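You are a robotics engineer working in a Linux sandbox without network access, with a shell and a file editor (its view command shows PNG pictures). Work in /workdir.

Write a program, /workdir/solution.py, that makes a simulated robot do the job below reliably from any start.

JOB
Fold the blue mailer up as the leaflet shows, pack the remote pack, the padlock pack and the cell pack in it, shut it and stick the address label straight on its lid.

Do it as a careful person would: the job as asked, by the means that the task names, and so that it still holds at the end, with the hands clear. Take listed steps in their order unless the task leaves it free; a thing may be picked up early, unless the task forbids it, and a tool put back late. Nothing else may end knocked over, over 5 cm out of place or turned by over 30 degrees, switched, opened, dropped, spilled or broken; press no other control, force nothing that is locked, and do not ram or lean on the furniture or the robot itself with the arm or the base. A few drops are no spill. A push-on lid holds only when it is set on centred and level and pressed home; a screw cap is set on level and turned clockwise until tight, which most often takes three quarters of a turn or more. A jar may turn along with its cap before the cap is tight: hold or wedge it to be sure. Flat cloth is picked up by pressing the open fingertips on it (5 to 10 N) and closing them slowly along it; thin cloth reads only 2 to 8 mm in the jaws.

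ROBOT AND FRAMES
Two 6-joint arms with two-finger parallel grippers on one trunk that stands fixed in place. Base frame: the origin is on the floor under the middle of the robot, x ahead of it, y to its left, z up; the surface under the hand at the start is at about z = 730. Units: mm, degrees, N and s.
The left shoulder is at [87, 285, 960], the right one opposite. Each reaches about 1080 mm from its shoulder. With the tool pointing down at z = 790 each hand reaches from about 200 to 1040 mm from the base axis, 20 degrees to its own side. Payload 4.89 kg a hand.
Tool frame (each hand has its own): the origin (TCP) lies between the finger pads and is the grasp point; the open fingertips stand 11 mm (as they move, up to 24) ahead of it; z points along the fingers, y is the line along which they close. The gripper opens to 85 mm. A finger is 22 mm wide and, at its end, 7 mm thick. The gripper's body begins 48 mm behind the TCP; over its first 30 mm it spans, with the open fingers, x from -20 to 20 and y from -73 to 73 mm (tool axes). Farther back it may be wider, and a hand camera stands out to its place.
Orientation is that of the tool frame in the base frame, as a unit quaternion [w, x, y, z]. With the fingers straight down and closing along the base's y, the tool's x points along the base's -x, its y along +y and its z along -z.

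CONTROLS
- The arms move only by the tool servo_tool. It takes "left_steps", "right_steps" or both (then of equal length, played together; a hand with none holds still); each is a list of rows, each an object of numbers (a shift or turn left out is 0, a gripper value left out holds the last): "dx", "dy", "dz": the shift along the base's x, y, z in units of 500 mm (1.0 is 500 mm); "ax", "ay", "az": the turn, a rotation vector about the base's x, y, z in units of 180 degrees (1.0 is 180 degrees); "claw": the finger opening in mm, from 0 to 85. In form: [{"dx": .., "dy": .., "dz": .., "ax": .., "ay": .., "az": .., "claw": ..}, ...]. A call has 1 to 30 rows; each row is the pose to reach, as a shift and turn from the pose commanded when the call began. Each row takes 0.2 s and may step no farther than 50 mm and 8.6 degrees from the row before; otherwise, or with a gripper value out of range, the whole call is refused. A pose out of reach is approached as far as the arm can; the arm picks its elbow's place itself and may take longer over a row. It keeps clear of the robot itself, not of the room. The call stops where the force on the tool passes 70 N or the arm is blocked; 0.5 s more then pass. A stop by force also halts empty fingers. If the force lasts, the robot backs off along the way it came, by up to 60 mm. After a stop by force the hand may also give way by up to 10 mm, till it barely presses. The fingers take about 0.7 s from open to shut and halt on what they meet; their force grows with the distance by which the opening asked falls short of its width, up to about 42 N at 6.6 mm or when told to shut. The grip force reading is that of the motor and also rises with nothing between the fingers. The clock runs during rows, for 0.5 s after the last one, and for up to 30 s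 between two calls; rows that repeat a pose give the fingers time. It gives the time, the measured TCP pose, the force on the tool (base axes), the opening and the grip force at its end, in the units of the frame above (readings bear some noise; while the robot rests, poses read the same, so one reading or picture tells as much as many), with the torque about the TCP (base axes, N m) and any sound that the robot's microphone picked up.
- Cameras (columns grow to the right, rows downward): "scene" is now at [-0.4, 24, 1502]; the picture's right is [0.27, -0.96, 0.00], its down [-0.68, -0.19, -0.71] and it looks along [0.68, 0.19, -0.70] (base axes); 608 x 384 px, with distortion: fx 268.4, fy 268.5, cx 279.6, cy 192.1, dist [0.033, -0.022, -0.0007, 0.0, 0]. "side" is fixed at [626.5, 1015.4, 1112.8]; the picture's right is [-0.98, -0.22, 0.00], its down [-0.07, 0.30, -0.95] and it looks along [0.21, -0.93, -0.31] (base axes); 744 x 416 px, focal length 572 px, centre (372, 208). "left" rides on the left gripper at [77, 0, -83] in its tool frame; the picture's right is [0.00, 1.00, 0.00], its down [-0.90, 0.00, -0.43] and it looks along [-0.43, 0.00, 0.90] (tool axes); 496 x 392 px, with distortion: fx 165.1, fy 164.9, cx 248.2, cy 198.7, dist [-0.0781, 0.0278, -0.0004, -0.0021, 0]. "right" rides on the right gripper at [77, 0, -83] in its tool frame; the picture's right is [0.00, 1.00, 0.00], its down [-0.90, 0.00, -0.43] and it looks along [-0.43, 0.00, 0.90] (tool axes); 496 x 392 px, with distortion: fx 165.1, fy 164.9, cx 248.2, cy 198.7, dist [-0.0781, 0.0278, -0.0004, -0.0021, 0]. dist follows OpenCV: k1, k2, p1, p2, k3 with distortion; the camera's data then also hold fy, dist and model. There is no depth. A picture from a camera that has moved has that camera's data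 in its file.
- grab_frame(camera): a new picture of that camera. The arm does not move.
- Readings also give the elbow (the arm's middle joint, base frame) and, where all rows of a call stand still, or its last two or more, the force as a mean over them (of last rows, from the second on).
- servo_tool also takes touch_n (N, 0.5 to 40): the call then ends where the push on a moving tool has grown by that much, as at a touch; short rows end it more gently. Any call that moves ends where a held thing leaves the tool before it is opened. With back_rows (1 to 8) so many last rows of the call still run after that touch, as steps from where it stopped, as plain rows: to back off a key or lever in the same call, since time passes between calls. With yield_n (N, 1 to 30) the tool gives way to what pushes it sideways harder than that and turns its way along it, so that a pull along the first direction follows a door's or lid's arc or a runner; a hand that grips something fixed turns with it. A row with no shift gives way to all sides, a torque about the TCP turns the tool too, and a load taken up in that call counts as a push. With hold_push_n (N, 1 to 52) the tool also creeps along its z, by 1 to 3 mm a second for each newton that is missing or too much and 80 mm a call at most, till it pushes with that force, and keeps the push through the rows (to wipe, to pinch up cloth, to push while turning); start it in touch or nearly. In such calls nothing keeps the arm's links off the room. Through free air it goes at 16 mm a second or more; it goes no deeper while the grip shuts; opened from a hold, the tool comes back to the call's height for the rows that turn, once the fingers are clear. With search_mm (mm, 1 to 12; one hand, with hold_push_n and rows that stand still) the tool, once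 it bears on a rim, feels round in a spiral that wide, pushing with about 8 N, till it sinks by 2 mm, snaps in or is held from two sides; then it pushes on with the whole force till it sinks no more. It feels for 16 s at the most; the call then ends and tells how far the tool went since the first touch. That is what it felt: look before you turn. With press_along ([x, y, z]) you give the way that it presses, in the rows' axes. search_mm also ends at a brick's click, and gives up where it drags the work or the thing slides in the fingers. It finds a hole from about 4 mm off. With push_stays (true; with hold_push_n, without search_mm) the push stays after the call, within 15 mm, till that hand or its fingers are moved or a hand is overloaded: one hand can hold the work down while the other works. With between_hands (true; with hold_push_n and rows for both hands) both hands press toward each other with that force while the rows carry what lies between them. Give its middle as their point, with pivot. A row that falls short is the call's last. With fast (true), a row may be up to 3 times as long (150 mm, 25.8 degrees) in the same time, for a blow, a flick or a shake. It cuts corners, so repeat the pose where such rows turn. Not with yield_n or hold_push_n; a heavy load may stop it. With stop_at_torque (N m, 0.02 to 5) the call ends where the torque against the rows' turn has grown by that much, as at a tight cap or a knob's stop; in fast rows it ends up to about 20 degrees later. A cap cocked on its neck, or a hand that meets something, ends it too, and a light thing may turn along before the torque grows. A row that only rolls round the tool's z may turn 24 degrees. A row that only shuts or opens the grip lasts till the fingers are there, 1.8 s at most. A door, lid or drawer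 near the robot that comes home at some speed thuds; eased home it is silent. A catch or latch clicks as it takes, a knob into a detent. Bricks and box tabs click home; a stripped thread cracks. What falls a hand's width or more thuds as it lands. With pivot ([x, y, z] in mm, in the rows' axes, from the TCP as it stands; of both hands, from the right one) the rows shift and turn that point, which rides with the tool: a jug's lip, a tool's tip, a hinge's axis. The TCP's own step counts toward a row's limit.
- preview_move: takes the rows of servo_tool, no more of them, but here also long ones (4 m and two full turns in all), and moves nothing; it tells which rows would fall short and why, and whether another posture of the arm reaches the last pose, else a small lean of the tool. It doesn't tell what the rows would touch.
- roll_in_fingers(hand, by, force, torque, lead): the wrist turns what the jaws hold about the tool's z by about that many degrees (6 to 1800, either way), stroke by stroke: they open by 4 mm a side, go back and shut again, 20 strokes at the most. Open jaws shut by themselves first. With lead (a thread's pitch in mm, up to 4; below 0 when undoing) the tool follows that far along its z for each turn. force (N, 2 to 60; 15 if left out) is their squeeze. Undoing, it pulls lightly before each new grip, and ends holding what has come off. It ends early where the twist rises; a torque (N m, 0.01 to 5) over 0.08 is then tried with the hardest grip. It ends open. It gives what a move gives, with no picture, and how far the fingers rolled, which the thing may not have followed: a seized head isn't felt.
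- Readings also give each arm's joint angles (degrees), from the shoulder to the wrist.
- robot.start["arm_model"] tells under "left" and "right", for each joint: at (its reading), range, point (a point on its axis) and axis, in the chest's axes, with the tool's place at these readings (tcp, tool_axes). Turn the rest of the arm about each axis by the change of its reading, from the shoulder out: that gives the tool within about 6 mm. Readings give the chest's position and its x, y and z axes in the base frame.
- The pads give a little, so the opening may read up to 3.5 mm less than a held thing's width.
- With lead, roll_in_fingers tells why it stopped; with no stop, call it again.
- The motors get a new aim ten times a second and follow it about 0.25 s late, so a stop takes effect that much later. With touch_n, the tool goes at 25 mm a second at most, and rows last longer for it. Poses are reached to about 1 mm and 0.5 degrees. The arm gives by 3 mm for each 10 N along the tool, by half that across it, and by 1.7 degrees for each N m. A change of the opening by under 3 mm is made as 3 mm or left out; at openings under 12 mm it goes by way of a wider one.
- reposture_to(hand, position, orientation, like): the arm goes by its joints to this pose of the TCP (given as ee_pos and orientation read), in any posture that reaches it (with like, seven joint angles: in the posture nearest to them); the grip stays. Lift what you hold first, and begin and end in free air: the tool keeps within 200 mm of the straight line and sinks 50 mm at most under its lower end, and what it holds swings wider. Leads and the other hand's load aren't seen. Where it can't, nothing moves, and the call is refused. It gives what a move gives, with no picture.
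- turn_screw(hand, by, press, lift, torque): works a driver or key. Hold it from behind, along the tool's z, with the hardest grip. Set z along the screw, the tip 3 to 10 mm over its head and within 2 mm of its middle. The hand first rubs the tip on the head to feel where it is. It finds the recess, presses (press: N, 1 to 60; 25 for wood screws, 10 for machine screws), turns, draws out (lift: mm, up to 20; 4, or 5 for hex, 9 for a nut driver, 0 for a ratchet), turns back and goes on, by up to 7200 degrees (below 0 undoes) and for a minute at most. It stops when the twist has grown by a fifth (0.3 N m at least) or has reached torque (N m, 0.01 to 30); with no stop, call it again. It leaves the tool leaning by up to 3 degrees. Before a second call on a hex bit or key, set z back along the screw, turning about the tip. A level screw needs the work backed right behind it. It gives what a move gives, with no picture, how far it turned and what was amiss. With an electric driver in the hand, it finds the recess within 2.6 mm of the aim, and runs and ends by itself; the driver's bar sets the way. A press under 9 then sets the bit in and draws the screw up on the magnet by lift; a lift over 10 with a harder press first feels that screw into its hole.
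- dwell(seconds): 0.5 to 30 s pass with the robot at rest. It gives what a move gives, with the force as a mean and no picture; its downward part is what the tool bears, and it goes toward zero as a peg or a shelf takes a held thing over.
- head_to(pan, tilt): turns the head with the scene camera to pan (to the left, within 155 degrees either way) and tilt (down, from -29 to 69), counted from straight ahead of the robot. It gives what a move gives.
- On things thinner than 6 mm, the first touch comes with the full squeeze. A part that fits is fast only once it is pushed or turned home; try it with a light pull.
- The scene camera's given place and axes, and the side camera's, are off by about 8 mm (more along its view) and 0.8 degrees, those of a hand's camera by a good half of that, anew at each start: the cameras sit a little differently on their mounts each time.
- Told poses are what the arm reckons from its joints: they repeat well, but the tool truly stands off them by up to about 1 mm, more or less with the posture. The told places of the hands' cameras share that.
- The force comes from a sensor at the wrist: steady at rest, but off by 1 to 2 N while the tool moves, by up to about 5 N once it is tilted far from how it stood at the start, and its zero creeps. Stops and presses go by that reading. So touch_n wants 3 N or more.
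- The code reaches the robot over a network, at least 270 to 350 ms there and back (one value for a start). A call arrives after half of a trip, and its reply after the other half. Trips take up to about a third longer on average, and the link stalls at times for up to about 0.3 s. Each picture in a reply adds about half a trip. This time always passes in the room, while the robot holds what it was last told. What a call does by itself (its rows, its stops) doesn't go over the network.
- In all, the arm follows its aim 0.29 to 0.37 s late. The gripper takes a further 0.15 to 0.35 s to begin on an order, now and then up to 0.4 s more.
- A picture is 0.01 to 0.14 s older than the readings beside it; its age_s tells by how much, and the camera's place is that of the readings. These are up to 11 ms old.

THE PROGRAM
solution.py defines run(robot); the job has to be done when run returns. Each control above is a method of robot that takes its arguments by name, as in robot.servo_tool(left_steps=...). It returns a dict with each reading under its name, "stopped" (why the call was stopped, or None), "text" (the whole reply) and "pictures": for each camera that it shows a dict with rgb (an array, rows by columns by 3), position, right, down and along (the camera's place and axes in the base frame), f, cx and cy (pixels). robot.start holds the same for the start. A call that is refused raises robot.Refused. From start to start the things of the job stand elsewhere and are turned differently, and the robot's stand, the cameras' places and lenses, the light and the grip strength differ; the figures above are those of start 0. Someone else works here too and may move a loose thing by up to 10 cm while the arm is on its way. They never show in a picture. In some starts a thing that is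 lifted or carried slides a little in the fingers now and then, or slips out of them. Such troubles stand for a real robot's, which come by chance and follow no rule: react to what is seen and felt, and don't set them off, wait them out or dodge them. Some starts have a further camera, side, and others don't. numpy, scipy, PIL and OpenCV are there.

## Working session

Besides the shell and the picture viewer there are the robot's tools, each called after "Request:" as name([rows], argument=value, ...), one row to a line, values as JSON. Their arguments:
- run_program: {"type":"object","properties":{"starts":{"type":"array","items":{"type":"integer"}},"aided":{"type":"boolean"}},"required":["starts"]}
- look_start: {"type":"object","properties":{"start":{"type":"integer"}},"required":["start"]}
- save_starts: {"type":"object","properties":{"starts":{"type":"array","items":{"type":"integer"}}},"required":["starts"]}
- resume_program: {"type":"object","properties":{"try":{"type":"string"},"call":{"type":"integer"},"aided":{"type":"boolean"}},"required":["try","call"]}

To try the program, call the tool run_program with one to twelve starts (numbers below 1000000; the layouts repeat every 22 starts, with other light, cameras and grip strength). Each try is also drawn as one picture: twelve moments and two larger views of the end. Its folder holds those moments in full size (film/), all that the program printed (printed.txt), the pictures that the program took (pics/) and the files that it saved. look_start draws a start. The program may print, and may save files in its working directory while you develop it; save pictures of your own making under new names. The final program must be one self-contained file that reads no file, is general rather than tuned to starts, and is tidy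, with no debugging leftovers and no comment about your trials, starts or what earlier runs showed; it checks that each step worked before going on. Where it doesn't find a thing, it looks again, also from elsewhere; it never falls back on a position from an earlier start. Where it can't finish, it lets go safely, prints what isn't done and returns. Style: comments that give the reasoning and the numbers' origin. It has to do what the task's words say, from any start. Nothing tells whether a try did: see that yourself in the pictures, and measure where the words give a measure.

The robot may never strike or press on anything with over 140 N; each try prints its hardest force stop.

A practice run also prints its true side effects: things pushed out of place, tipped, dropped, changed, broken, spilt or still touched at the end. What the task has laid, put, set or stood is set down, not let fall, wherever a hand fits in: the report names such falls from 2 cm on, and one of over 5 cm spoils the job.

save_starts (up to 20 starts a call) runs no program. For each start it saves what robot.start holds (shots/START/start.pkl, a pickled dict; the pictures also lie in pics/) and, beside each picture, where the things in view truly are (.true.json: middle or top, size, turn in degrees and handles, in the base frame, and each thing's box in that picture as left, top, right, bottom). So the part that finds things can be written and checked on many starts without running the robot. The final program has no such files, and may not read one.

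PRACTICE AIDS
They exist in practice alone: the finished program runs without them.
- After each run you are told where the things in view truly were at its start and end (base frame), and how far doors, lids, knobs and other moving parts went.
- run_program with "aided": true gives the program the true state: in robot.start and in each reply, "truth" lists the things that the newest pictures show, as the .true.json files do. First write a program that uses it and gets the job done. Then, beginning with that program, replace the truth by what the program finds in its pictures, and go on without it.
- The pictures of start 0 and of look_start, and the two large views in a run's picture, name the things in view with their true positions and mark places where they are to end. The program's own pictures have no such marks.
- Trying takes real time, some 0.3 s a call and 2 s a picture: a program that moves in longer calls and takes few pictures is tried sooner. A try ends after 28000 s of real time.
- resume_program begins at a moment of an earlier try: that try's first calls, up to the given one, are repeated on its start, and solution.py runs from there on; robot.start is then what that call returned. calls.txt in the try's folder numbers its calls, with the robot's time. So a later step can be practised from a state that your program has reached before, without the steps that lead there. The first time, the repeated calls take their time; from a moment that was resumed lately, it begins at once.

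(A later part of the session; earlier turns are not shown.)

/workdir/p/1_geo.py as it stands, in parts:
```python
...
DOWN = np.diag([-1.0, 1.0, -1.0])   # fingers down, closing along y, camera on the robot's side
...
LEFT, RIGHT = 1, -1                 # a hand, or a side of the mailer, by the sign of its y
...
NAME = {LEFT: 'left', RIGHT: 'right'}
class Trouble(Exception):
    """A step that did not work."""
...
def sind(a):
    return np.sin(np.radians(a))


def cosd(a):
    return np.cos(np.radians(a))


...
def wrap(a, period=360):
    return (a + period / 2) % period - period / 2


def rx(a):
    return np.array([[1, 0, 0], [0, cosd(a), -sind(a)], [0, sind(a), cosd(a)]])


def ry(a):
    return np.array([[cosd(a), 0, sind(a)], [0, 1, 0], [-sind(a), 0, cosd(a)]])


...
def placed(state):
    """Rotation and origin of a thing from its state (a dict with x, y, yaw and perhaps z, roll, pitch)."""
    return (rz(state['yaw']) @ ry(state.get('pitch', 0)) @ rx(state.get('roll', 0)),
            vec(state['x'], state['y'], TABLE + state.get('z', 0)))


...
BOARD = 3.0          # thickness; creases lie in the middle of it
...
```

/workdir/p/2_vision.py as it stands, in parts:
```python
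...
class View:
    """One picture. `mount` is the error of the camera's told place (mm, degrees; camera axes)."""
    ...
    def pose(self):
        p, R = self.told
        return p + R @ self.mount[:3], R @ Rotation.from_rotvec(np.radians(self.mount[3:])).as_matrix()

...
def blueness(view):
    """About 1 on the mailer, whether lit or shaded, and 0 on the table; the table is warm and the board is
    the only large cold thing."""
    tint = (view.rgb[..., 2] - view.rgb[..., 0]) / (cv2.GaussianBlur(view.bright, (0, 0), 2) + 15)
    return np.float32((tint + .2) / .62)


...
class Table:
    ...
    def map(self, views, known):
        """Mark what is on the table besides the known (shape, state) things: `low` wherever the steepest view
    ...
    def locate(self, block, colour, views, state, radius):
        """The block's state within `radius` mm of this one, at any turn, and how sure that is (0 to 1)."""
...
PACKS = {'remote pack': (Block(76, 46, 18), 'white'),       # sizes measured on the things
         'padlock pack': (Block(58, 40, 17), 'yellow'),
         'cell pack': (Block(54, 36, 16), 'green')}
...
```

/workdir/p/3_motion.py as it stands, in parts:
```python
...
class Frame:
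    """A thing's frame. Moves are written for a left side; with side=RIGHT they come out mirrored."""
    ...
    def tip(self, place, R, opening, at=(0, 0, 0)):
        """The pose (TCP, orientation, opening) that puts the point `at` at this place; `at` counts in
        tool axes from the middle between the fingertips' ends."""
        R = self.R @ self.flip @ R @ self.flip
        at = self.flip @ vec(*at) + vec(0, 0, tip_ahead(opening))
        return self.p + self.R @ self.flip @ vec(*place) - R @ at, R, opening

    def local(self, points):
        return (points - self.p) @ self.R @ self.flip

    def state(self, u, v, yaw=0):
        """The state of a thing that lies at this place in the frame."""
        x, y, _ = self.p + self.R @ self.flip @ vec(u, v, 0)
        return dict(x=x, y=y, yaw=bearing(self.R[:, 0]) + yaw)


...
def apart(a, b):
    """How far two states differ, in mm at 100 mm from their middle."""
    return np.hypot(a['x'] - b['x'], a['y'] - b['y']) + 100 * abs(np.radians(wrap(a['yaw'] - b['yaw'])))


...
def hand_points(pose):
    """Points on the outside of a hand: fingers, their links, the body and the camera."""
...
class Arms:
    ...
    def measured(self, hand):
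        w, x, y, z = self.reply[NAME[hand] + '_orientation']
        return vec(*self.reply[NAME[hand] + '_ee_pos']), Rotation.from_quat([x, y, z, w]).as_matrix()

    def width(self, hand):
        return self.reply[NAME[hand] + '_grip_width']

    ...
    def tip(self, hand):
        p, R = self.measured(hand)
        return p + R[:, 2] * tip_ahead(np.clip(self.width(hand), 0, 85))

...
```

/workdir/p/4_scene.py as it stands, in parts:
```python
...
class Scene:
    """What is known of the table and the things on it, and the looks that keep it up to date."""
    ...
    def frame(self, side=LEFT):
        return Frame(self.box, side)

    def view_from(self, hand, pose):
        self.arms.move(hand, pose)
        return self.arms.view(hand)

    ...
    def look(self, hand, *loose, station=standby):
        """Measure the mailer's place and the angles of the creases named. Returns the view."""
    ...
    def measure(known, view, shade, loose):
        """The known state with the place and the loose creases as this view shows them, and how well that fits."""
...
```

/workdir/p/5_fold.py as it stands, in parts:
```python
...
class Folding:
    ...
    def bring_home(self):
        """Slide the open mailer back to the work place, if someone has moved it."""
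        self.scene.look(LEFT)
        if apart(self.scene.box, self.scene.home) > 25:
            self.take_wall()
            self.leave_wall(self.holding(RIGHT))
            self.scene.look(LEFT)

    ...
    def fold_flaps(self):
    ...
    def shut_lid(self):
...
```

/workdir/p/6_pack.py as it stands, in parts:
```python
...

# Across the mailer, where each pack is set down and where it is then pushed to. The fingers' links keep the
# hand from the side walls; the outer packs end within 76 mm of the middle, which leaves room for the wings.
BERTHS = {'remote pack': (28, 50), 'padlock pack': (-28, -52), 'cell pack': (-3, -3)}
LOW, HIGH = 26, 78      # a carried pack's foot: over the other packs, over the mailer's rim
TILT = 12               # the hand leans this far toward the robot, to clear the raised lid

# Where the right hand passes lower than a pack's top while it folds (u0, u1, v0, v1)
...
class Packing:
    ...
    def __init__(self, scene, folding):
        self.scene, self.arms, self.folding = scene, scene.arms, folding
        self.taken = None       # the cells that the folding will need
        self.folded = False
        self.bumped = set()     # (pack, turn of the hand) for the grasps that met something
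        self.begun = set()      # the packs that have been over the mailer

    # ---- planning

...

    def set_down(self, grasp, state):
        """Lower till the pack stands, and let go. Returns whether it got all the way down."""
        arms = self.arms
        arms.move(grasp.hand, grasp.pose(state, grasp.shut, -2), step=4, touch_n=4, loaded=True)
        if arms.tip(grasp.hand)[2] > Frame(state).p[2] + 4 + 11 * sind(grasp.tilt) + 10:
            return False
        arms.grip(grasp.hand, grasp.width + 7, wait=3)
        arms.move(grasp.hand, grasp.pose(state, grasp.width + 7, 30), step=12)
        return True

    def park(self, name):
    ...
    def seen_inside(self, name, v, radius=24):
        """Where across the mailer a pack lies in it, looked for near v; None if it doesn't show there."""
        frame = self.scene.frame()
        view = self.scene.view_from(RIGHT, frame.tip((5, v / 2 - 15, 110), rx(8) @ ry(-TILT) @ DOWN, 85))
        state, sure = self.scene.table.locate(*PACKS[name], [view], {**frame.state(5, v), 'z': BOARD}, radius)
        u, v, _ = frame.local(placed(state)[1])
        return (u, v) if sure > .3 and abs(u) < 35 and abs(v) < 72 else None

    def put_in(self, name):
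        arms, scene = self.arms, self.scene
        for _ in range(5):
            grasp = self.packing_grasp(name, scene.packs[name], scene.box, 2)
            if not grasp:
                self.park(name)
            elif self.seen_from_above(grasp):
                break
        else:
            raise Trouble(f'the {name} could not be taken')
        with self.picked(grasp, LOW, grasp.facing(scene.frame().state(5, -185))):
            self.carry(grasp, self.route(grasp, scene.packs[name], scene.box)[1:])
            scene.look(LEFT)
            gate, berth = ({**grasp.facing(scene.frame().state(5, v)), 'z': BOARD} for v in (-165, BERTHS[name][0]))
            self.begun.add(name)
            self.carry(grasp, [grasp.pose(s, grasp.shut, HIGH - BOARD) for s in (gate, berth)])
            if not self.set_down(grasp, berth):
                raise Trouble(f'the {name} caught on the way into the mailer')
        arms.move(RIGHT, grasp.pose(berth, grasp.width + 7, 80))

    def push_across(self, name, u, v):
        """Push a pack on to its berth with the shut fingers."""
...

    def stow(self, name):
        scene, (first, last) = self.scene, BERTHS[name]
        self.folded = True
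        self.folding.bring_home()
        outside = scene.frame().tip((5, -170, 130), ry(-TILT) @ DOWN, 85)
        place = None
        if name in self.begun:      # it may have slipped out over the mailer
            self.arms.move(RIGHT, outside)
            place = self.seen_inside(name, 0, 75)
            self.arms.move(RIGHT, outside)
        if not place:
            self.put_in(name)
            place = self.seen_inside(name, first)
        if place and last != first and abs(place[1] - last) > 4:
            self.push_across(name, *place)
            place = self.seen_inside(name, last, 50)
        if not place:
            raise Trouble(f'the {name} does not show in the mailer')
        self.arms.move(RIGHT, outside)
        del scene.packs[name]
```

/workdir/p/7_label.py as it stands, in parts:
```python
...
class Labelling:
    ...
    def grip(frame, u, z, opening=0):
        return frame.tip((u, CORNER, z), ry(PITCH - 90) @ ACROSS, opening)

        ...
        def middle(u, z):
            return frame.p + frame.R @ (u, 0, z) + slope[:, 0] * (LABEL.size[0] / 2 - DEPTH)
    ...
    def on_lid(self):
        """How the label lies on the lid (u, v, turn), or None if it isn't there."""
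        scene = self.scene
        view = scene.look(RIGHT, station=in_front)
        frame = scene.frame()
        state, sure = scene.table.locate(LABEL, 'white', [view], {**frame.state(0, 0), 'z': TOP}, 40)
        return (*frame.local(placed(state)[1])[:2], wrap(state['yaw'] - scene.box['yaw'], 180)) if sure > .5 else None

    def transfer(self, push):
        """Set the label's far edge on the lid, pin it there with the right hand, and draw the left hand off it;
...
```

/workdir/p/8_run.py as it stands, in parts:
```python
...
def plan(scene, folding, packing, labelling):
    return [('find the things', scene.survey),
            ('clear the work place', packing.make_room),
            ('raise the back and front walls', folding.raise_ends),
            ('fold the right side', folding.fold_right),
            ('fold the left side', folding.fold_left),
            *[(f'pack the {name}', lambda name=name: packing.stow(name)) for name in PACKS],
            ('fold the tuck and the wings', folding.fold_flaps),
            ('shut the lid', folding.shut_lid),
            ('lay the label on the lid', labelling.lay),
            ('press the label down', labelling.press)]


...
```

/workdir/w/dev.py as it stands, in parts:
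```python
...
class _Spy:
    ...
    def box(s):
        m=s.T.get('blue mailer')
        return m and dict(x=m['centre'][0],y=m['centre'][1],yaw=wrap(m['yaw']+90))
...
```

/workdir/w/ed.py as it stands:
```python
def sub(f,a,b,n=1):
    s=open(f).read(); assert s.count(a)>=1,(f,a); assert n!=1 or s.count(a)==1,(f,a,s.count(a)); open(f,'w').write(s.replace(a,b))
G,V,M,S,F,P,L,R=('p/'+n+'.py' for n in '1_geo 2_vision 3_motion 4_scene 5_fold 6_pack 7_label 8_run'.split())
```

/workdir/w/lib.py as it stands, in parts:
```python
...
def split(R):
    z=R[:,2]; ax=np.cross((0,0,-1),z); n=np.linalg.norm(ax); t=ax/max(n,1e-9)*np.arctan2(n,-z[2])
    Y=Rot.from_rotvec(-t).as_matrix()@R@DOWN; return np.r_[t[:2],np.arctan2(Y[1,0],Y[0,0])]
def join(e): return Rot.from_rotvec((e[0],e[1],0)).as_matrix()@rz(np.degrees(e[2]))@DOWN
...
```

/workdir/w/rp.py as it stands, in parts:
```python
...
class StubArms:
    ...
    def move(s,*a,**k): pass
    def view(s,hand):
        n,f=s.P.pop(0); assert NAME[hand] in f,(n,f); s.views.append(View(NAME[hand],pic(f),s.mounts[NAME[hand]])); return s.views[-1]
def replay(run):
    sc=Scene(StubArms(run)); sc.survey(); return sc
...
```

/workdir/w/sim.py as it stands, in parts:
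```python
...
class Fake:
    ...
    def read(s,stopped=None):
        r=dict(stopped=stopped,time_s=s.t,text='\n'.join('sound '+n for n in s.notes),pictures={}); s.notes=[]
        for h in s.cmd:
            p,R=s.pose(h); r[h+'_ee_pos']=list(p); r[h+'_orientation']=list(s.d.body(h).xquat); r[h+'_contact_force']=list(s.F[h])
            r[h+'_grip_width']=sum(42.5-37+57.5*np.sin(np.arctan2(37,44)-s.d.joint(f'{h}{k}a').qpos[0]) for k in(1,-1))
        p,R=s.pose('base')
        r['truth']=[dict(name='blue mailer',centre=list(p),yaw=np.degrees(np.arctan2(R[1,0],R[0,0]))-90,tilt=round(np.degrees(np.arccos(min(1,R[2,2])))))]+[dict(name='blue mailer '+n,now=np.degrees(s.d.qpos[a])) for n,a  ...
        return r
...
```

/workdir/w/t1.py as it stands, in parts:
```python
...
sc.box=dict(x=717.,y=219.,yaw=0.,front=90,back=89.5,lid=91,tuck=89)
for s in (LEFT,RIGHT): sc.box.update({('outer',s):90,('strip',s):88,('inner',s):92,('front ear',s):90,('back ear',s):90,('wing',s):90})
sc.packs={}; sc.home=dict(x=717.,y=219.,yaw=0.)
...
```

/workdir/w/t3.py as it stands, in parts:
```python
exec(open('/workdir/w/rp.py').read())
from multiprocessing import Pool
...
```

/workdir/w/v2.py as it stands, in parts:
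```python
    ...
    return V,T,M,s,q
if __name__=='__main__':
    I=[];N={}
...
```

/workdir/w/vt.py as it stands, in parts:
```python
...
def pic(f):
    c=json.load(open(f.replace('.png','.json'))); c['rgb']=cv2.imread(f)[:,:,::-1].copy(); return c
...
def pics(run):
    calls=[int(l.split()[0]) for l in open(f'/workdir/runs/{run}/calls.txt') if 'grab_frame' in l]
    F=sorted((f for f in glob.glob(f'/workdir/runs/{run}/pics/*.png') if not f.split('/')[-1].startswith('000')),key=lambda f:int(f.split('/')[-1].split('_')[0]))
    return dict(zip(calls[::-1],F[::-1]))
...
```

View /workdir/w/m.jpg

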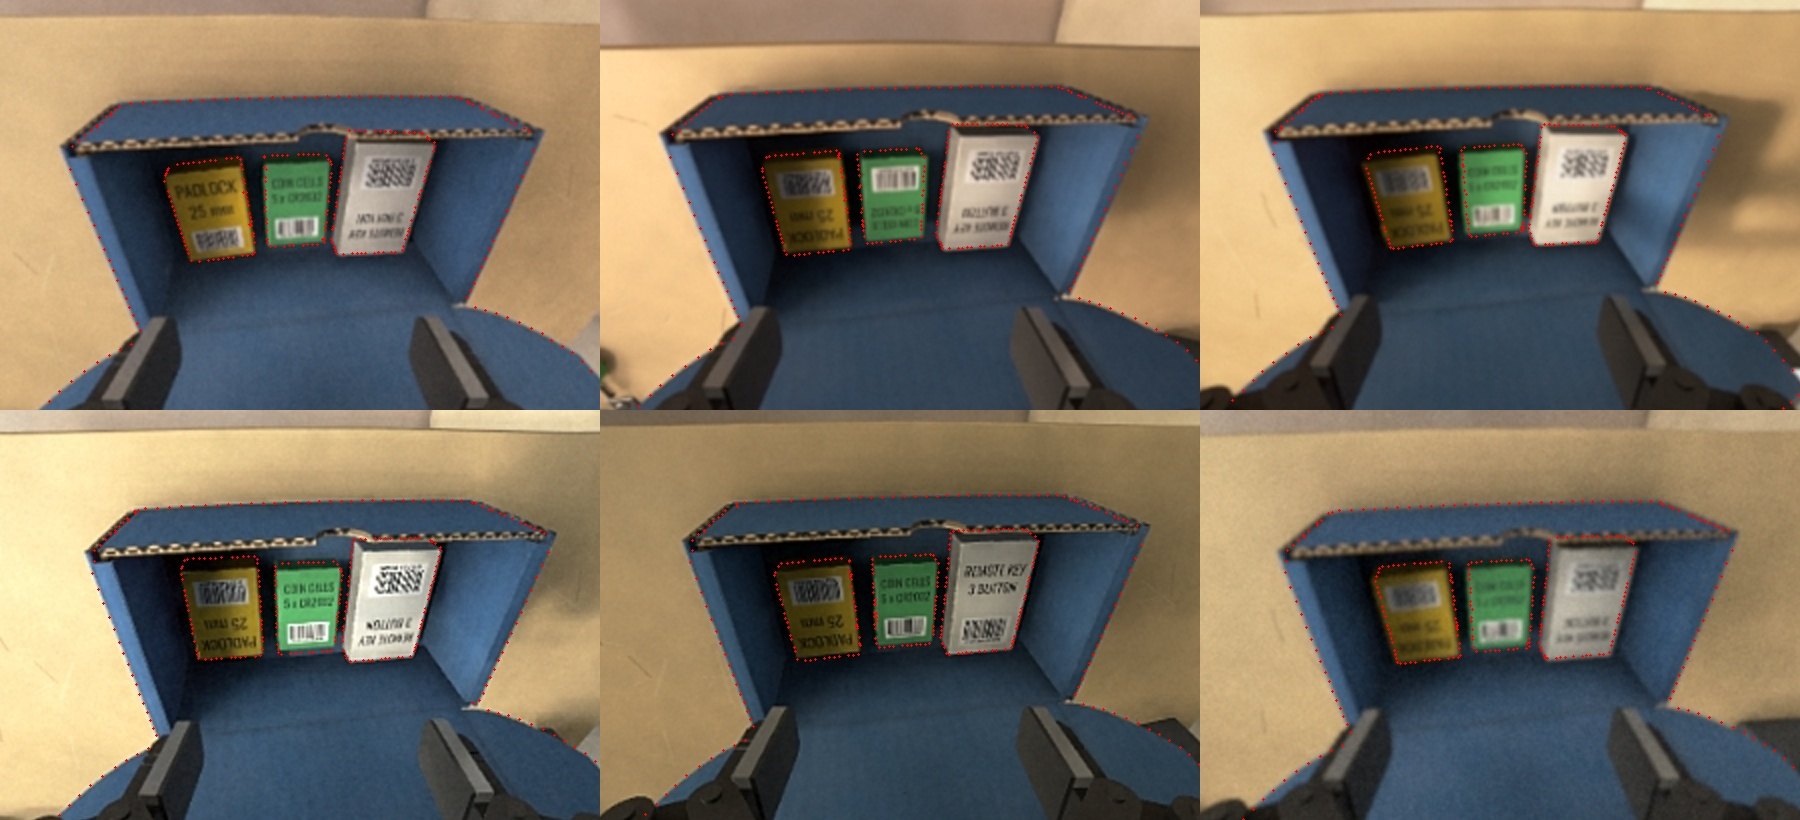

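```bash
cd /workdir && cat > w/t6.py <<'E'
exec(open('/workdir/w/rp.py').read())
from multiprocessing import Pool
def folded(home):
    b={**home,'front':89.5,'back':89.5,'lid':0}
    for s in (LEFT,RIGHT): b.update({('outer',s):90,('strip',s):88,('inner',s):92,('front ear',s):90,('back ear',s):90})
    return b
def one(run):
    sc=replay(run); tb=sc.table; home=tb.frame.state(max(75,690-tb.edge),215-tb.frame.p[1]); box=folded(home); out=[run]
    P=sorted(pics(run).items()); lastleft=None
    for j,(n,f) in enumerate(P):
        if 'right' not in f: continue
        v=View('right',pic(f),sc.arms.mounts['right']); p,R=v.told
        if not(abs(p[2]-915)<8 and abs(p[1]-200)<60 and abs(R[1,2]-.12)<.06): continue
        fl=[g for m,g in P[:j] if 'left' in g][-1]
        if fl!=lastleft:
            vl=View('left',pic(fl),sc.arms.mounts['left']); box,_=Scene.measure(box,vl,blueness(vl),()); box,_=Scene.measure(box,vl,blueness(vl),()); lastleft=fl
        got,share=Scene.measure(box,v,blueness(v),()); o=f'  #{n} box dv={Frame(box).local(placed(got)[1])[1]:.1f} {share:.2f}'
        for nm in PACKS:
            st,sure=tb.locate(*PACKS[nm],[v],{**Frame(got).state(5,BERTHS[nm][1]*.8),'z':BOARD},30)
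            if sure>.3: o+=f' {nm[:3]} {Frame(got).local(placed(st)[1])[1]:.1f}/{wrap(st["yaw"]-got["yaw"],180):.0f}'
        out.append(o)
    return '\n'.join(out)
if __name__=='__main__':
    for o in Pool(4).map(one,[d.split('/')[1] for d in sorted(glob.glob(f'runs/{sys.argv[1]}_start*'))]): print(o)
E
nproc; OMP_NUM_THREADS=1 python w/t6.py 054
```

```text
2
054_start112
  #257 box dv=3.4 0.72 rem 23.9/0
  #263 box dv=6.0 0.76 rem 43.2/-1
  #283 box dv=-0.3 0.64 rem 44.5/-2 pad -30.7/-0
  #289 box dv=-1.6 0.66 rem 44.7/-2 pad -51.7/4
  #309 box dv=3.3 0.71 rem 48.2/-3 pad -55.3/2 cel -6.8/0
054_start113
  #289 box dv=2.8 0.66 rem 26.3/0
  #295 box dv=6.3 0.69 rem 45.9/-1
  #315 box dv=0.4 0.63 rem 46.5/-1 pad -29.4/-1
  #321 box dv=-0.4 0.63 rem 46.5/-1 pad -51.9/3
  #341 box dv=1.2 0.64 rem 47.8/-0 pad -52.2/3 cel -2.7/-0
054_start114
  #305 box dv=1.7 0.59 rem 26.4/1
  #311 box dv=4.1 0.61 rem 47.2/-1
  #331 box dv=0.3 0.53 rem 48.7/-1 pad -29.0/1
  #337 box dv=-1.8 0.58 rem 49.2/-1 pad -50.9/7
  #357 box dv=0.9 0.55 rem 52.0/-2 pad -54.5/4 cel -3.0/-1
054_start115
  #265 box dv=2.9 0.70 rem 26.2/-0
  #271 box dv=6.5 0.65 rem 45.0/-2
  #291 box dv=0.4 0.62 rem 46.1/-3 pad -28.9/-1
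  #297 box dv=-0.2 0.62 rem 46.1/-2 pad -51.3/3
  #317 box dv=1.8 0.63 rem 48.1/-1 pad -52.3/3 cel -3.3/-1
054_start116
  #310 box dv=3.0 0.62 rem 25.9/1
  #316 box dv=4.7 0.59 rem 47.9/-0
  #340 box dv=0.2 0.57 rem 48.4/-0 pad -28.8/1
  #346 box dv=-1.6 0.57 rem 48.8/0 pad -49.4/5
  #366 box dv=1.4 0.59 rem 51.9/-1 pad -53.6/6 cel -4.6/1
054_start117
  #273 box dv=2.1 0.68 rem 25.5/0
  #279 box dv=4.6 0.71 rem 47.3/-0
  #299 box dv=-0.7 0.64 rem 47.1/-1 pad -29.8/1
  #305 box dv=-1.1 0.65 rem 48.2/-1 pad -52.6/2
  #325 box dv=2.1 0.65 rem 51.2/-1 pad -53.5/3 cel -5.5/1
054_start118
  #271 box dv=0.5 0.60 rem 25.6/0
  #277 box dv=3.6 0.56 rem 45.1/0
  #297 box dv=0.1 0.52 rem 44.4/-1 pad -30.7/-0
  #303 box dv=-0.6 0.52 rem 44.9/1 pad -52.8/3
  #323 box dv=2.7 0.55 rem 44.8/-0 pad -53.7/4 cel -5.7/1
054_start119
  #344 box dv=2.6 0.72 rem 24.5/1
  #350 box dv=5.8 0.71 rem 44.7/0
  #370 box dv=-0.5 0.64 rem 46.3/-1 pad -30.2/0
  #376 box dv=-0.8 0.62 rem 46.0/-2 pad -52.3/3
  #396 box dv=2.5 0.66 rem 49.1/-2 pad -53.8/2 cel -5.1/-0
054_start120
  #298 box dv=2.6 0.63 rem 25.4/0
  #304 box dv=5.0 0.59 rem 47.1/1
  #324 box dv=0.8 0.54 rem 47.8/2 pad -28.9/-1
  #330 box dv=-0.0 0.59 rem 48.0/2 pad -53.6/5
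  #350 box dv=1.5 0.60 rem 54.8/1 pad -59.7/4 cel -4.6/0
054_start121
  #263 box dv=0.7 0.56 rem 26.5/0
  #269 box dv=3.6 0.59 rem 47.7/-1
  #289 box dv=-0.9 0.59 rem 47.5/-2 pad -30.8/1
  #295 box dv=-1.8 0.58 rem 48.5/-1 pad -52.0/2
  #315 box dv=1.1 0.49 rem 50.7/-3 pad -53.3/-0 cel -6.4/1
054_start126
  #297 box dv=2.5 0.67 rem 25.7/1
  #303 box dv=4.5 0.65 rem 48.5/-2
  #323 box dv=1.4 0.59 rem 48.0/-2 pad -28.0/-1
  #329 box dv=-1.1 0.59 rem 49.6/-2 pad -50.6/5
  #349 box dv=1.9 0.58 rem 50.3/-3 pad -53.2/5 cel -5.7/1
054_start130
  #292 box dv=1.2 0.64 rem 24.5/1
  #298 box dv=5.6 0.63 rem 44.0/2
  #318 box dv=-1.1 0.57 rem 46.0/1 pad -30.7/0
  #324 box dv=-1.8 0.55 rem 46.4/1 pad -51.0/2
  #344 box dv=1.2 0.63 rem 46.5/-0 pad -53.1/4 cel -5.4/1
```

```bash
cd /workdir
cat > w/x.py <<'E'

def CUSTOM(scene,folding,packing,labelling):
    arms=scene.arms
    arms.aim={h:(*arms.measured(h),float(np.clip(arms.width(h),0,85))) for h in NAME}
    scene.box.update({'lid':0,'tuck':0,('wing',LEFT):0,('wing',RIGHT):0})
    scene.look(LEFT)
    def inside(): 
        scene.view_from(RIGHT, scene.frame().tip((5, -15, 110), rx(8) @ ry(-TILT) @ DOWN, 85))
    inside()
    frame=scene.frame()
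    for side,v0,top,opening,at in ((RIGHT,46,20,0,0),(LEFT,44,21,0,0),(RIGHT,46,20,14,-7)):
        def finger(v,z): return frame.tip((5,side*v,z),ry(-TILT)@DOWN,opening,(0,0,0))
        arms.move(RIGHT,[finger(v0,90),finger(v0,top+12)],wait=3)
        arms.move(RIGHT,finger(v0,top+1),step=3,wait=2)
        arms.view(RIGHT)
        arms.move(RIGHT,finger(v0-8,top+1),step=2,wait=2)
        arms.view(RIGHT)
        arms.move(RIGHT,finger(v0-8,90))
        inside()
CALL=350
FINE=('M','pad','rem','cell')
E
w/build dev "RESUME=('/workdir/w/s120.pk',9);$(cat w/x.py)"
```

```text
(no output)
```

Request:
resume_program(try="054_start120", call=350, aided=true)

```text
start 120: the program ran to its end; ended at 672 s after 28 calls; force stops 0; side effects: none; picture: runs/056_start120/film.png
truly, at the start (base frame, mm): blue mailer middle [697.0, 234.0, 731.0], turned -107.0 degrees; remote pack middle [682.0, -34.0, 739.0], turned 48.0 degrees; blue mailer inside top [701.0, 233.0, 733.0], turned -107.0 degrees; padlock pack middle [900.0, 20.0, 738.0], turned 167.0 degrees; cell pack middle [1001.0, -31.0, 738.0], turned 122.0 degrees; address label middle [835.0, 485.0, 806.0], turned -87.0 degrees; blue mailer left front ear middle [651.0, 365.0, 731.0], turned to -0.0 degrees (shut 90.0, open 0.0); green lead middle [727.0, -120.0, 734.0]; blue mailer front wall middle [618.0, 258.0, 731.0], turned to -0.0 degrees (shut 90.0, open 0.0); blue mailer right inner wall middle [642.0, 49.0, 731.0], turned to -0.0 degrees (shut 90.0, open 0.0); blue mailer left outer wall middle [733.0, 354.0, 731.0], turned to -0.0 degrees (shut 90.0, open 0.0); blue mailer left wall top middle [742.0, 388.0, 731.0], turned to -0.0 degrees (shut 90.0, open 0.0); black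 lead middle [727.0, -225.0, 734.0]; blue mailer right wall top middle [651.0, 81.0, 731.0], turned to -0.0 degrees (shut 90.0, open 0.0); blue mailer left inner wall middle [752.0, 420.0, 731.0], turned to -0.0 degrees (shut 90.0, open 0.0); green plug middle [828.0, -94.0, 737.0], turned -90.0 degrees
truly, at the end (base frame, mm): blue mailer middle [687.0, 218.0, 731.0], turned -90.0 degrees; remote pack middle [692.0, 267.0, 742.0], turned 92.0 degrees; blue mailer inside top [691.0, 218.0, 733.0], turned -90.0 degrees; padlock pack middle [694.0, 160.0, 741.0], turned 94.0 degrees; cell pack middle [692.0, 213.0, 741.0], turned 91.0 degrees; address label middle [835.0, 485.0, 806.0], turned -87.0 degrees; blue mailer lid middle [741.0, 218.0, 844.0], turned to -1.3 degrees (shut 90.0, open 0.0); blue mailer right wall top middle [687.0, 128.0, 795.0], turned to 87.5 degrees (shut 90.0, open 0.0); blue mailer tuck flap middle [743.0, 218.0, 922.0], turned to -0.1 degrees (shut 90.0, open 0.0); blue mailer right lid wing middle [740.0, 113.0, 844.0], turned to 1.4 degrees (shut 90.0, open 0.0); blue mailer back wall middle [739.0, 218.0, 763.0], turned to 89.5 degrees (shut 90.0, open 0.0); blue mailer front wall middle [635.0, 218.0, 763.0], turned to 89.4 degrees (shut 90.0, open 0.0); blue mailer right inner wall middle [687.0, 131.0, 764.0], turned to 91.8 degrees (shut 90.0, open 0.0); blue mailer right outer wall middle [687.0, 124.0, 763.0], turned to 89.6 degrees (shut 90.0, open 0.0); blue mailer right back ear middle [716.0, 128.0, 762.0], turned to 89.4 degrees (shut 90.0, open 0.0); blue mailer right front ear middle [658.0, 128.0, 762.0], turned to 89.4 degrees (shut 90.0, open 0.0)
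truly, parts that move: blue mailer left front ear turns from 90 (shut) to 0 (open) degrees: -0 at the start, -0 to 172 on the way, 89.4 at the end; blue mailer front wall turns from 90 (shut) to 0 (open) degrees: -0 at the start, -0 to 95.2 on the way, 89.4 at the end; blue mailer right inner wall turns from 90 (shut) to 0 (open) degrees: -0 at the start, -0 to 109.7 on the way, 91.8 at the end; blue mailer left outer wall turns from 90 (shut) to 0 (open) degrees: -0 at the start, -0 to 90.4 on the way, 89.6 at the end; blue mailer left wall top turns from 90 (shut) to 0 (open) degrees: -0 at the start, -0 to 98.8 on the way, 91.2 at the end; blue mailer right wall top turns from 90 (shut) to 0 (open) degrees: -0 at the start, -0 to 99.1 on the way, 87.5 at the end; blue mailer left inner wall turns from 90 (shut) to 0 (open) degrees: -0 at the start, -0 to 105.6 on the way, 88.1 at the end; blue mailer left back ear turns from 90 (shut) to 0 (open) degrees: 0 at the start, -13.1 to 172 on the way, 89.4 at the end
The mailer is folded, packed, shut and labelled.
```

```bash
cd /workdir && cat runs/056_start120/log.txt
```

```text
#351 view_from1 L(-55,185,205)w85 Rs=88 back=90 front=89 Ri=92 Ro=90 Rbe=89 Rfe=89 M(-3,1,1,0,0) rem(1,56,12,1,0) pad(4,-58,11,5,0) cell(1,-3,11,1,0) lab(145,270,76,3,0)
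  look#352 0.69 err(0.7,-1.5,0.5)
#353 view_from1 R(5,-15,110)w85 M(-1,2,1,0,0)
#355  R(5,-46,32)w0 Li=88
#356  R(5,-46,23)w0
#358  R(5,-38,23)w0 M(-1,3,1,0,0) pad(6,-56,12,4,3)
#360  R(5,-38,90)w0 pad(6,-56,11,4,0)
#361 view_from1 R(6,-15,111)w85
#363  R(5,44,34)w0 Ls=91 Lo=90 Lbe=89 Lfe=89
#364  R(5,44,24)w0
#366  R(5,37,24)w0 rem(4,51,12,2,0)
#368  R(5,36,90)w0
#369 view_from1 R(5,-15,110)w85
#371  R(6,-46,32)w14
#372  R(6,-46,23)w14
#374  R(5,-38,23)w14 M(-1,4,1,0,0) rem(5,52,12,2,0) pad(6,-55,11,4,0) cell(4,-2,11,1,0)
#376  R(5,-38,90)w14
#377 view_from1 R(5,-15,111)w85
== end call 378 t=672
```

```bash
cd /workdir && cat > /tmp/e.py <<'E'
exec(open('w/ed.py').read())
sub(P,'''# Across the mailer, where each pack is set down and where it is then pushed to. The fingers' links keep the
# hand from the side walls; the outer packs end within 76 mm of the middle, which leaves room for the wings.
BERTHS = {'remote pack': (28, 50), 'padlock pack': (-28, -52), 'cell pack': (-3, -3)}
''','''# Across the mailer, where each pack is set down and where it is then pushed to. The fingers' links keep the
# hand from the side walls. The outer packs have to end within ROOMY of the middle: a wing bent to 93 degrees
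# comes down with its inner face at 77.5 mm.
BERTHS = {'remote pack': (28, 50), 'padlock pack': (-28, -51), 'cell pack': (-2, -2)}
ROOMY = 76
''')
sub(P,'''        self.begun = set()      # the packs that have been over the mailer
''','''        self.begun = set()      # the packs that have been over the mailer
        self.stowed = {}        # where across the mailer those lie that are in it
''')
sub(P,'''    def set_down(self, grasp, state):
        """Lower till the pack stands, and let go. Returns whether it got all the way down."""
        arms = self.arms
        arms.move(grasp.hand, grasp.pose(state, grasp.shut, -2), step=4, touch_n=4, loaded=True)
        if arms.tip(grasp.hand)[2] > Frame(state).p[2] + 4 + 11 * sind(grasp.tilt) + 10:
            return False
        arms.grip(grasp.hand, grasp.width + 7, wait=3)
        arms.move(grasp.hand, grasp.pose(state, grasp.width + 7, 30), step=12)
        return True
''','''    def set_down(self, grasp, state, narrow=False):
        """Lower till the pack stands, and let go. Returns whether it got all the way down.

        A finger thickens by 0.4 mm with each millimetre from its end. In the narrow gap between two packs the
        fingers therefore stop 5 mm short and barely open, or they would wedge those two apart."""
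        arms, (lift, opening) = self.arms, (5, grasp.width + 3) if narrow else (-2, grasp.width + 7)
        arms.move(grasp.hand, grasp.pose(state, grasp.shut, lift), step=4, touch_n=4, loaded=True)
        if arms.tip(grasp.hand)[2] > Frame(state).p[2] + 4 + 11 * sind(grasp.tilt) + 10:
            return False
        arms.grip(grasp.hand, opening, wait=3)
        arms.move(grasp.hand, grasp.pose(state, opening, 30), step=12)
        return True
''')
sub(P,'''        """Where across the mailer a pack lies in it, looked for near v; None if it doesn't show there."""
        frame = self.scene.frame()
        view = self.scene.view_from(RIGHT, frame.tip((5, v / 2 - 15, 110), rx(8) @ ry(-TILT) @ DOWN, 85))
        state, sure = self.scene.table.locate(*PACKS[name], [view], {**frame.state(5, v), 'z': BOARD}, radius)
        u, v, _ = frame.local(placed(state)[1])
        return (u, v) if sure > .3 and abs(u) < 35 and abs(v) < 72 else None
''','''        """A pack's place (u, v, turn) in the mailer, looked for near v; None if it doesn't show there.
        The mailer is measured in the same picture, so that the camera's own error drops out."""
        scene = self.scene
        view = scene.view_from(RIGHT, scene.frame().tip((5, v / 2 - 15, 110), rx(8) @ ry(-TILT) @ DOWN, 85))
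        box, share = scene.measure(scene.box, view, blueness(view), ())
        if share > .4:
            scene.box = box
        state, sure = scene.table.locate(*PACKS[name], [view], {**scene.frame().state(5, v), 'z': BOARD}, radius)
        u, v, _ = scene.frame().local(placed(state)[1])
        return (u, v, state['yaw'] - scene.box['yaw']) if sure > .3 and abs(u) < 35 and abs(v) < 72 else None
''')
sub(P,'''            if not self.set_down(grasp, berth):
                raise Trouble(f'the {name} caught on the way into the mailer')
        arms.move(RIGHT, grasp.pose(berth, grasp.width + 7, 80))
''','''            if not self.set_down(grasp, berth, narrow=len(self.stowed) == 2):
                raise Trouble(f'the {name} caught on the way into the mailer')
        arms.move(RIGHT, grasp.pose(berth, grasp.width + 7, 80))
''')
sub(P,'''    def stow(self, name):
        scene, (first, last) = self.scene, BERTHS[name]
        self.folded = True
        self.folding.bring_home()
        outside = scene.frame().tip((5, -170, 130), ry(-TILT) @ DOWN, 85)
        place = None
        if name in self.begun:      # it may have slipped out over the mailer
            self.arms.move(RIGHT, outside)
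            place = self.seen_inside(name, 0, 75)
            self.arms.move(RIGHT, outside)
''','''    def step_aside(self):
        self.arms.move(RIGHT, self.scene.frame().tip((5, -170, 130), ry(-TILT) @ DOWN, 85))

    def stow(self, name):
        first, last = BERTHS[name]
        self.folded = True
        self.folding.bring_home()
        place = None
        if name in self.begun:      # it may have slipped out over the mailer
            self.step_aside()
            place = self.seen_inside(name, 0, 75)
            self.step_aside()
''')
sub(P,'''            self.push_across(name, *place)
''','''            self.push_across(name, *place[:2])
''')
sub(P,'''        self.arms.move(RIGHT, outside)
        del scene.packs[name]
''','''        self.step_aside()
        self.stowed[name] = place[1]
        del self.scene.packs[name]

    def draw_in(self, name, u, v, by):
        """No finger fits between a pack and the wall, so the fingertips press on its top with about 4 N and
        drag it toward the middle. The hand leans that way, to keep its links off the wall."""
        frame, top = self.scene.frame(np.sign(v)), BOARD + PACKS[name][0].size[2]

        def finger(back, z):
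            return frame.tip((np.clip(u, -5, 8), min(abs(v), 56) - back, z), rx(15) @ ry(-TILT) @ DOWN, 0, (-11, -7, 0))
        self.arms.move(RIGHT, [finger(20, 90), finger(0, top + 10)], wait=3)
        self.arms.move(RIGHT, [finger(0, top - 1.5)] * 3 + [finger(by, top - 1.5)], step=2, wait=2)
        self.arms.move(RIGHT, [finger(by, top + 10), finger(20, 90)])

    def gather(self):
        """See that no pack lies where a wing comes down. The fingers slip a little, so they draw 5 mm more."""
        self.folding.bring_home()
        self.step_aside()
        for name, v in self.stowed.items():
            length, width, _ = PACKS[name][0].size
            for _ in range(3):
                u, v, turn = self.seen_inside(name, v) or (0, 0, 0)
                excess = abs(v) + (width * abs(cosd(turn)) + length * abs(sind(turn))) / 2 - ROOMY
                if excess < 0:
                    break
                self.draw_in(name, u, v, min(excess + 5, 15))
        self.step_aside()
''')
sub(R,'''            ('fold the tuck and the wings', folding.fold_flaps),''','''            ('leave room for the wings', packing.gather),
            ('fold the tuck and the wings', folding.fold_flaps),''')
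sub(F,'''        frame = scene.frame()
        self.arms.move(LEFT, [on_lid(frame, lid, np.interp''','''        frame = scene.frame()
        # Pressing on a lid that is blocked works the mailer toward the table's edge, by 8 mm each time.
        if scene.table.frame.local(frame.p)[0] < 55:
            raise Trouble('the mailer stands too near the edge')
        self.arms.move(LEFT, [on_lid(frame, lid, np.interp''')
E
python /tmp/e.py; python - <<'E'
exec(open('/workdir/w/vt.py').read())
for s in (LEFT,RIGHT):
    F=Frame(dict(x=0,y=0,yaw=0),s); p=F.tip((5,56,20),rx(15)@ry(-12)@DOWN,0,(-11,-7,0)); H=hand_points(p)-(0,0,730)
    print(p[1][:,2], H[np.argmin(H[:,2])], np.abs(H[H[:,2]<68][:,1]).max(), H[H[:,2]<68][:,0].min())
    p=F.tip((5,45,10),ry(-12)@DOWN,0); H=hand_points(p)-(0,0,730); print(np.abs(H[H[:,2]<68][:,1]).max())
E
```

```text
[ 0.21  0.25 -0.94] [-16.52  57.18  15.58] 84.68342959538609 -30.76660533998478
86.66666666666666
[ 0.21 -0.25 -0.94] [-16.52 -57.18  15.58] 84.68342959538609 -30.76660533998478
86.66666666666666
```

```bash
cd /workdir && cat > /tmp/e.py <<'E'
exec(open('w/ed.py').read())
sub(P,'''        def finger(back, z):
            return frame.tip((np.clip(u, -5, 8), min(abs(v), 56) - back, z), rx(15) @ ry(-TILT) @ DOWN, 0, (-11, -7, 0))
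''','''        def finger(back, z):    # the shut fingers' lowest corner
            return frame.tip((np.clip(u, -14, 0), min(abs(v), 55) - back, z), rx(15) @ ry(-TILT) @ DOWN, 0, (11, -7, 0))
''')
E
python /tmp/e.py
cat > w/x.py <<'E'

def CUSTOM(scene,folding,packing,labelling):
    arms=scene.arms
    arms.aim={h:(*arms.measured(h),float(np.clip(arms.width(h),0,85))) for h in NAME}
    scene.box.update({'lid':0,'tuck':0,('wing',LEFT):0,('wing',RIGHT):0})
    packing.stowed={'remote pack':48,'padlock pack':-53,'cell pack':-3}
    packing.step_aside()
    packing.gather()
    folding.done={LEFT,RIGHT}
    folding.fold_flaps(); folding.shut_lid()
CALL=350
FINE=('M','pad','rem','cell')
E
w/build dev "RESUME=('/workdir/w/s120.pk',9);$(cat w/x.py)"
```

```text
(no output)
```

Request:
resume_program(try="054_start120", call=350, aided=true)

```text
start 120: the program ran to its end; ended at 829 s after 83 calls; force stops 0; side effects: none; picture: runs/057_start120/film.png
truly, at the start (base frame, mm): blue mailer middle [697.0, 234.0, 731.0], turned -107.0 degrees; remote pack middle [682.0, -34.0, 739.0], turned 48.0 degrees; blue mailer inside top [701.0, 233.0, 733.0], turned -107.0 degrees; padlock pack middle [900.0, 20.0, 738.0], turned 167.0 degrees; cell pack middle [1001.0, -31.0, 738.0], turned 122.0 degrees; address label middle [835.0, 485.0, 806.0], turned -87.0 degrees; blue mailer left front ear middle [651.0, 365.0, 731.0], turned to -0.0 degrees (shut 90.0, open 0.0); green lead middle [727.0, -120.0, 734.0]; blue mailer front wall middle [618.0, 258.0, 731.0], turned to -0.0 degrees (shut 90.0, open 0.0); blue mailer right inner wall middle [642.0, 49.0, 731.0], turned to -0.0 degrees (shut 90.0, open 0.0); blue mailer left outer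 wall middle [733.0, 354.0, 731.0], turned to -0.0 degrees (shut 90.0, open 0.0); blue mailer left wall top middle [742.0, 388.0, 731.0], turned to -0.0 degrees (shut 90.0, open 0.0); black lead middle [727.0, -225.0, 734.0]; blue mailer right wall top middle [651.0, 81.0, 731.0], turned to -0.0 degrees (shut 90.0, open 0.0); blue mailer left inner wall middle [752.0, 420.0, 731.0], turned to -0.0 degrees (shut 90.0, open 0.0); green plug middle [828.0, -94.0, 737.0], turned -90.0 degrees
truly, at the end (base frame, mm): remote pack middle [684.0, 269.0, 742.0], turned 92.0 degrees; padlock pack middle [685.0, 157.0, 741.0], turned 95.0 degrees; cell pack middle [683.0, 212.0, 741.0], turned 91.0 degrees; address label middle [835.0, 485.0, 806.0], turned -87.0 degrees; blue mailer left wall top middle [678.0, 307.0, 794.0], turned to 91.2 degrees (shut 90.0, open 0.0); blue mailer right wall top middle [679.0, 127.0, 795.0], turned to 86.8 degrees (shut 90.0, open 0.0); blue mailer left lid wing middle [674.0, 298.0, 784.0], turned to 92.4 degrees (shut 90.0, open 0.0); blue mailer right lid wing middle [676.0, 135.0, 784.0], turned to 90.7 degrees (shut 90.0, open 0.0); blue mailer left outer wall middle [678.0, 311.0, 763.0], turned to 89.6 degrees (shut 90.0, open 0.0); blue mailer right outer wall middle [679.0, 124.0, 763.0], turned to 89.6 degrees (shut 90.0, open 0.0); blue mailer right inner wall middle [679.0, 131.0, 764.0], turned to 92.6 degrees (shut 90.0, open 0.0); blue mailer lid middle [680.0, 217.0, 806.0], turned to 75.1 degrees (shut 90.0, open 0.0); blue mailer tuck flap middle [631.0, 217.0, 790.0], turned to 101.7 degrees (shut 90.0, open 0.0); blue mailer front wall middle [627.0, 217.0, 763.0], turned to 90.0 degrees (shut 90.0, open 0.0); green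 lead middle [727.0, -120.0, 734.0]; blue mailer back wall middle [730.0, 218.0, 763.0], turned to 91.0 degrees (shut 90.0, open 0.0)
truly, parts that move: blue mailer left front ear turns from 90 (shut) to 0 (open) degrees: -0 at the start, -0 to -0 on the way, -0 at the end; blue mailer front wall turns from 90 (shut) to 0 (open) degrees: -0 at the start, -0 to 90.2 on the way, 90 at the end; blue mailer right inner wall turns from 90 (shut) to 0 (open) degrees: -0 at the start, -0 to 92.9 on the way, 92.6 at the end; blue mailer left outer wall turns from 90 (shut) to 0 (open) degrees: -0 at the start, -0 to 89.6 on the way, 89.6 at the end; blue mailer left wall top turns from 90 (shut) to 0 (open) degrees: -0 at the start, -0 to 91.2 on the way, 91.2 at the end; blue mailer right wall top turns from 90 (shut) to 0 (open) degrees: -0 at the start, -0 to 87.7 on the way, 86.8 at the end; blue mailer left inner wall turns from 90 (shut) to 0 (open) degrees: -0 at the start, -0 to 88.2 on the way, 88.2 at the end; blue mailer lid turns from 90 (shut) to 0 (open) degrees: -1.3 at the start, -48.3 to 78.6 on the way, 75.1 at the end
The mailer is folded, packed, shut and labelled.
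```

```bash
cd /workdir && cut -c1-170 runs/057_start120/log.txt | head -42; echo ...; tail -12 runs/057_start120/log.txt | cut -c1-170
```

```text
#351 step_aside1 R(5,-170,130)w85 Rs=88 back=90 front=89 Ri=92 Ro=90 Ls=91 M(-3,1,1,0,0) rem(1,56,12,1,0) pad(4,-58,11,5,0) cell(1,-3,11,1,0) lab(145,270,76,3,0)
#352 view_from1 L(-55,185,205)w85
  look#353 0.85 err(0.4,-1.3,0.3)
#354 step_aside1 R(5,-170,130)w85 M(0,1,1,0,0)
#355 view_from1 R(5,8,111)w85 Li=88 Lo=90
  look#356 0.63 err(0.3,0.9,0.1)
  see#356 rem 0.77 err(-1.2,-1.2,0.5)
#357 draw_in7 R(11,59,36)w0 M(0,-1,1,0,0)
#358 draw_in8 R(11,53,25)w0 rem(4,52,12,1,0)
#359 draw_in9 R(11,39,95)w0
#360 view_from1 R(5,11,110)w85
  look#361 0.59 err(0.4,1.1,0.1)
  see#361 rem 0.77 err(-0.1,0.1,0.5)
#362 view_from1 R(5,-42,110)w85
  look#363 0.57 err(0.2,0.6,0.2)
  see#363 pad 0.72 err(-1.3,0.1,-0.8)
#364 draw_in7 R(11,-62,35)w0 M(0,-1,1,0,0)
#365 draw_in8 R(11,-51,24)w0 FR(-1,-3,4) M(0,2,1,0,0) rem(5,54,12,1,0) pad(7,-58,11,5,0) cell(5,-3,11,1,0)
#366 draw_in9 R(10,-42,94)w0
#367 view_from1 R(5,-45,111)w85
  look#368 0.59 err(0.8,-0.1,0.2)
  see#368 pad 0.81 err(-0.9,0.6,0.2)
#369 draw_in7 R(10,-61,34)w0 M(-1,0,1,0,0)
#370 draw_in8 R(11,-50,24)w0 FR(-1,-3,3) M(0,2,1,0,0) rem(5,55,12,1,0) pad(7,-57,11,5,0) cell(4,-2,11,1,0)
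#371 draw_in9 R(11,-42,94)w0
#372 view_from1 R(5,-44,111)w85
  look#373 0.60 err(0.4,0.4,0.3)
  see#373 pad 0.71 err(-1.8,-0.2,-0.4)
#374 draw_in7 R(11,-61,35)w0 M(0,0,1,0,0)
#375 draw_in8 R(11,-51,23)w0 FR(0,-3,5) M(0,3,1,0,0) rem(5,55,12,1,0) pad(6,-57,11,5,0) cell(5,-2,11,1,0)
#376 draw_in9 R(11,-41,94)w0
#377 view_from1 R(6,-17,111)w85
  look#378 0.56 err(1.0,0.1,0.2)
  see#378 cel 0.75 err(1.6,0.9,-1.7)
#379 step_aside1 R(5,-170,131)w85 M(-1,0,1,0,0)
#380 view_from1 R(-55,-185,206)w85
  look#381 0.91 err(0.6,0.2,0.1)
#382 take_wall2 R(-5,-90,32)w36 M(-1,0,1,0,0)
#383 take_wall3 R(-5,-91,32)w10 M(-1,0,2,0,0) pad(6,-59,12,5,0) cell(4,-4,11,1,0)
#384 taken6 R(-4,-99,32)w10 M(0,-8,2,0,0) rem(6,44,12,1,0) pad(7,-68,12,5,0) cell(5,-13,11,1,0)
#385 fold_tuck9 L(52,25,191)w50 M(-1,0,2,0,0) pad(7,-59,12,5,0)
#386 fold_tuck10 L(51,25,191)w3 pad(6,-59,12,5,0)
...
  look#426 0.79 err(0.9,1.4,0.2) lid=86/46
  look#426b 0.78 err(0.9,1.4,0.2) lid=89/46
#427 lead_lid27 L(-32,-3,76)w37 STOP:in row 9 : the held thing left the tool lid=74 tuck=102 M(-2,-1,1,0,0) rem(3,51,12,2,0) pad(5,-61,11,5,0)
#428 lead_lid27 L(-32,-3,76)w37
#429 lead_lid30 L(-44,-3,73)w60 M(-6,-1,1,0,0) rem(-1,52,12,2,0) pad(1,-61,11,5,0) cell(-1,-5,11,1,0)
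#430 shut_lid13 L(-41,0,73)w64 FL(9,-1,20) lid=79 tuck=100 M(-6,0,1,0,0)
#431 shut_lid15 L(-47,0,125)w60 lid=75 tuck=102 M(-13,0,1,0,0) rem(-8,52,12,2,0) pad(-7,-60,11,5,0) cell(-9,-5,11,1,0)
#432 view_from1 L(-55,185,205)w85
  look#433 0.94 err(0.5,-1.7,1.1) lid=76/75
  look#433b 0.93 err(0.4,-1.7,1.1) lid=76/75
EXC Trouble('the lid panel stands at 76 degrees') @ expect:908 < shut_lid:1301 < CUSTOM:2029
== end call 433 t=829
```

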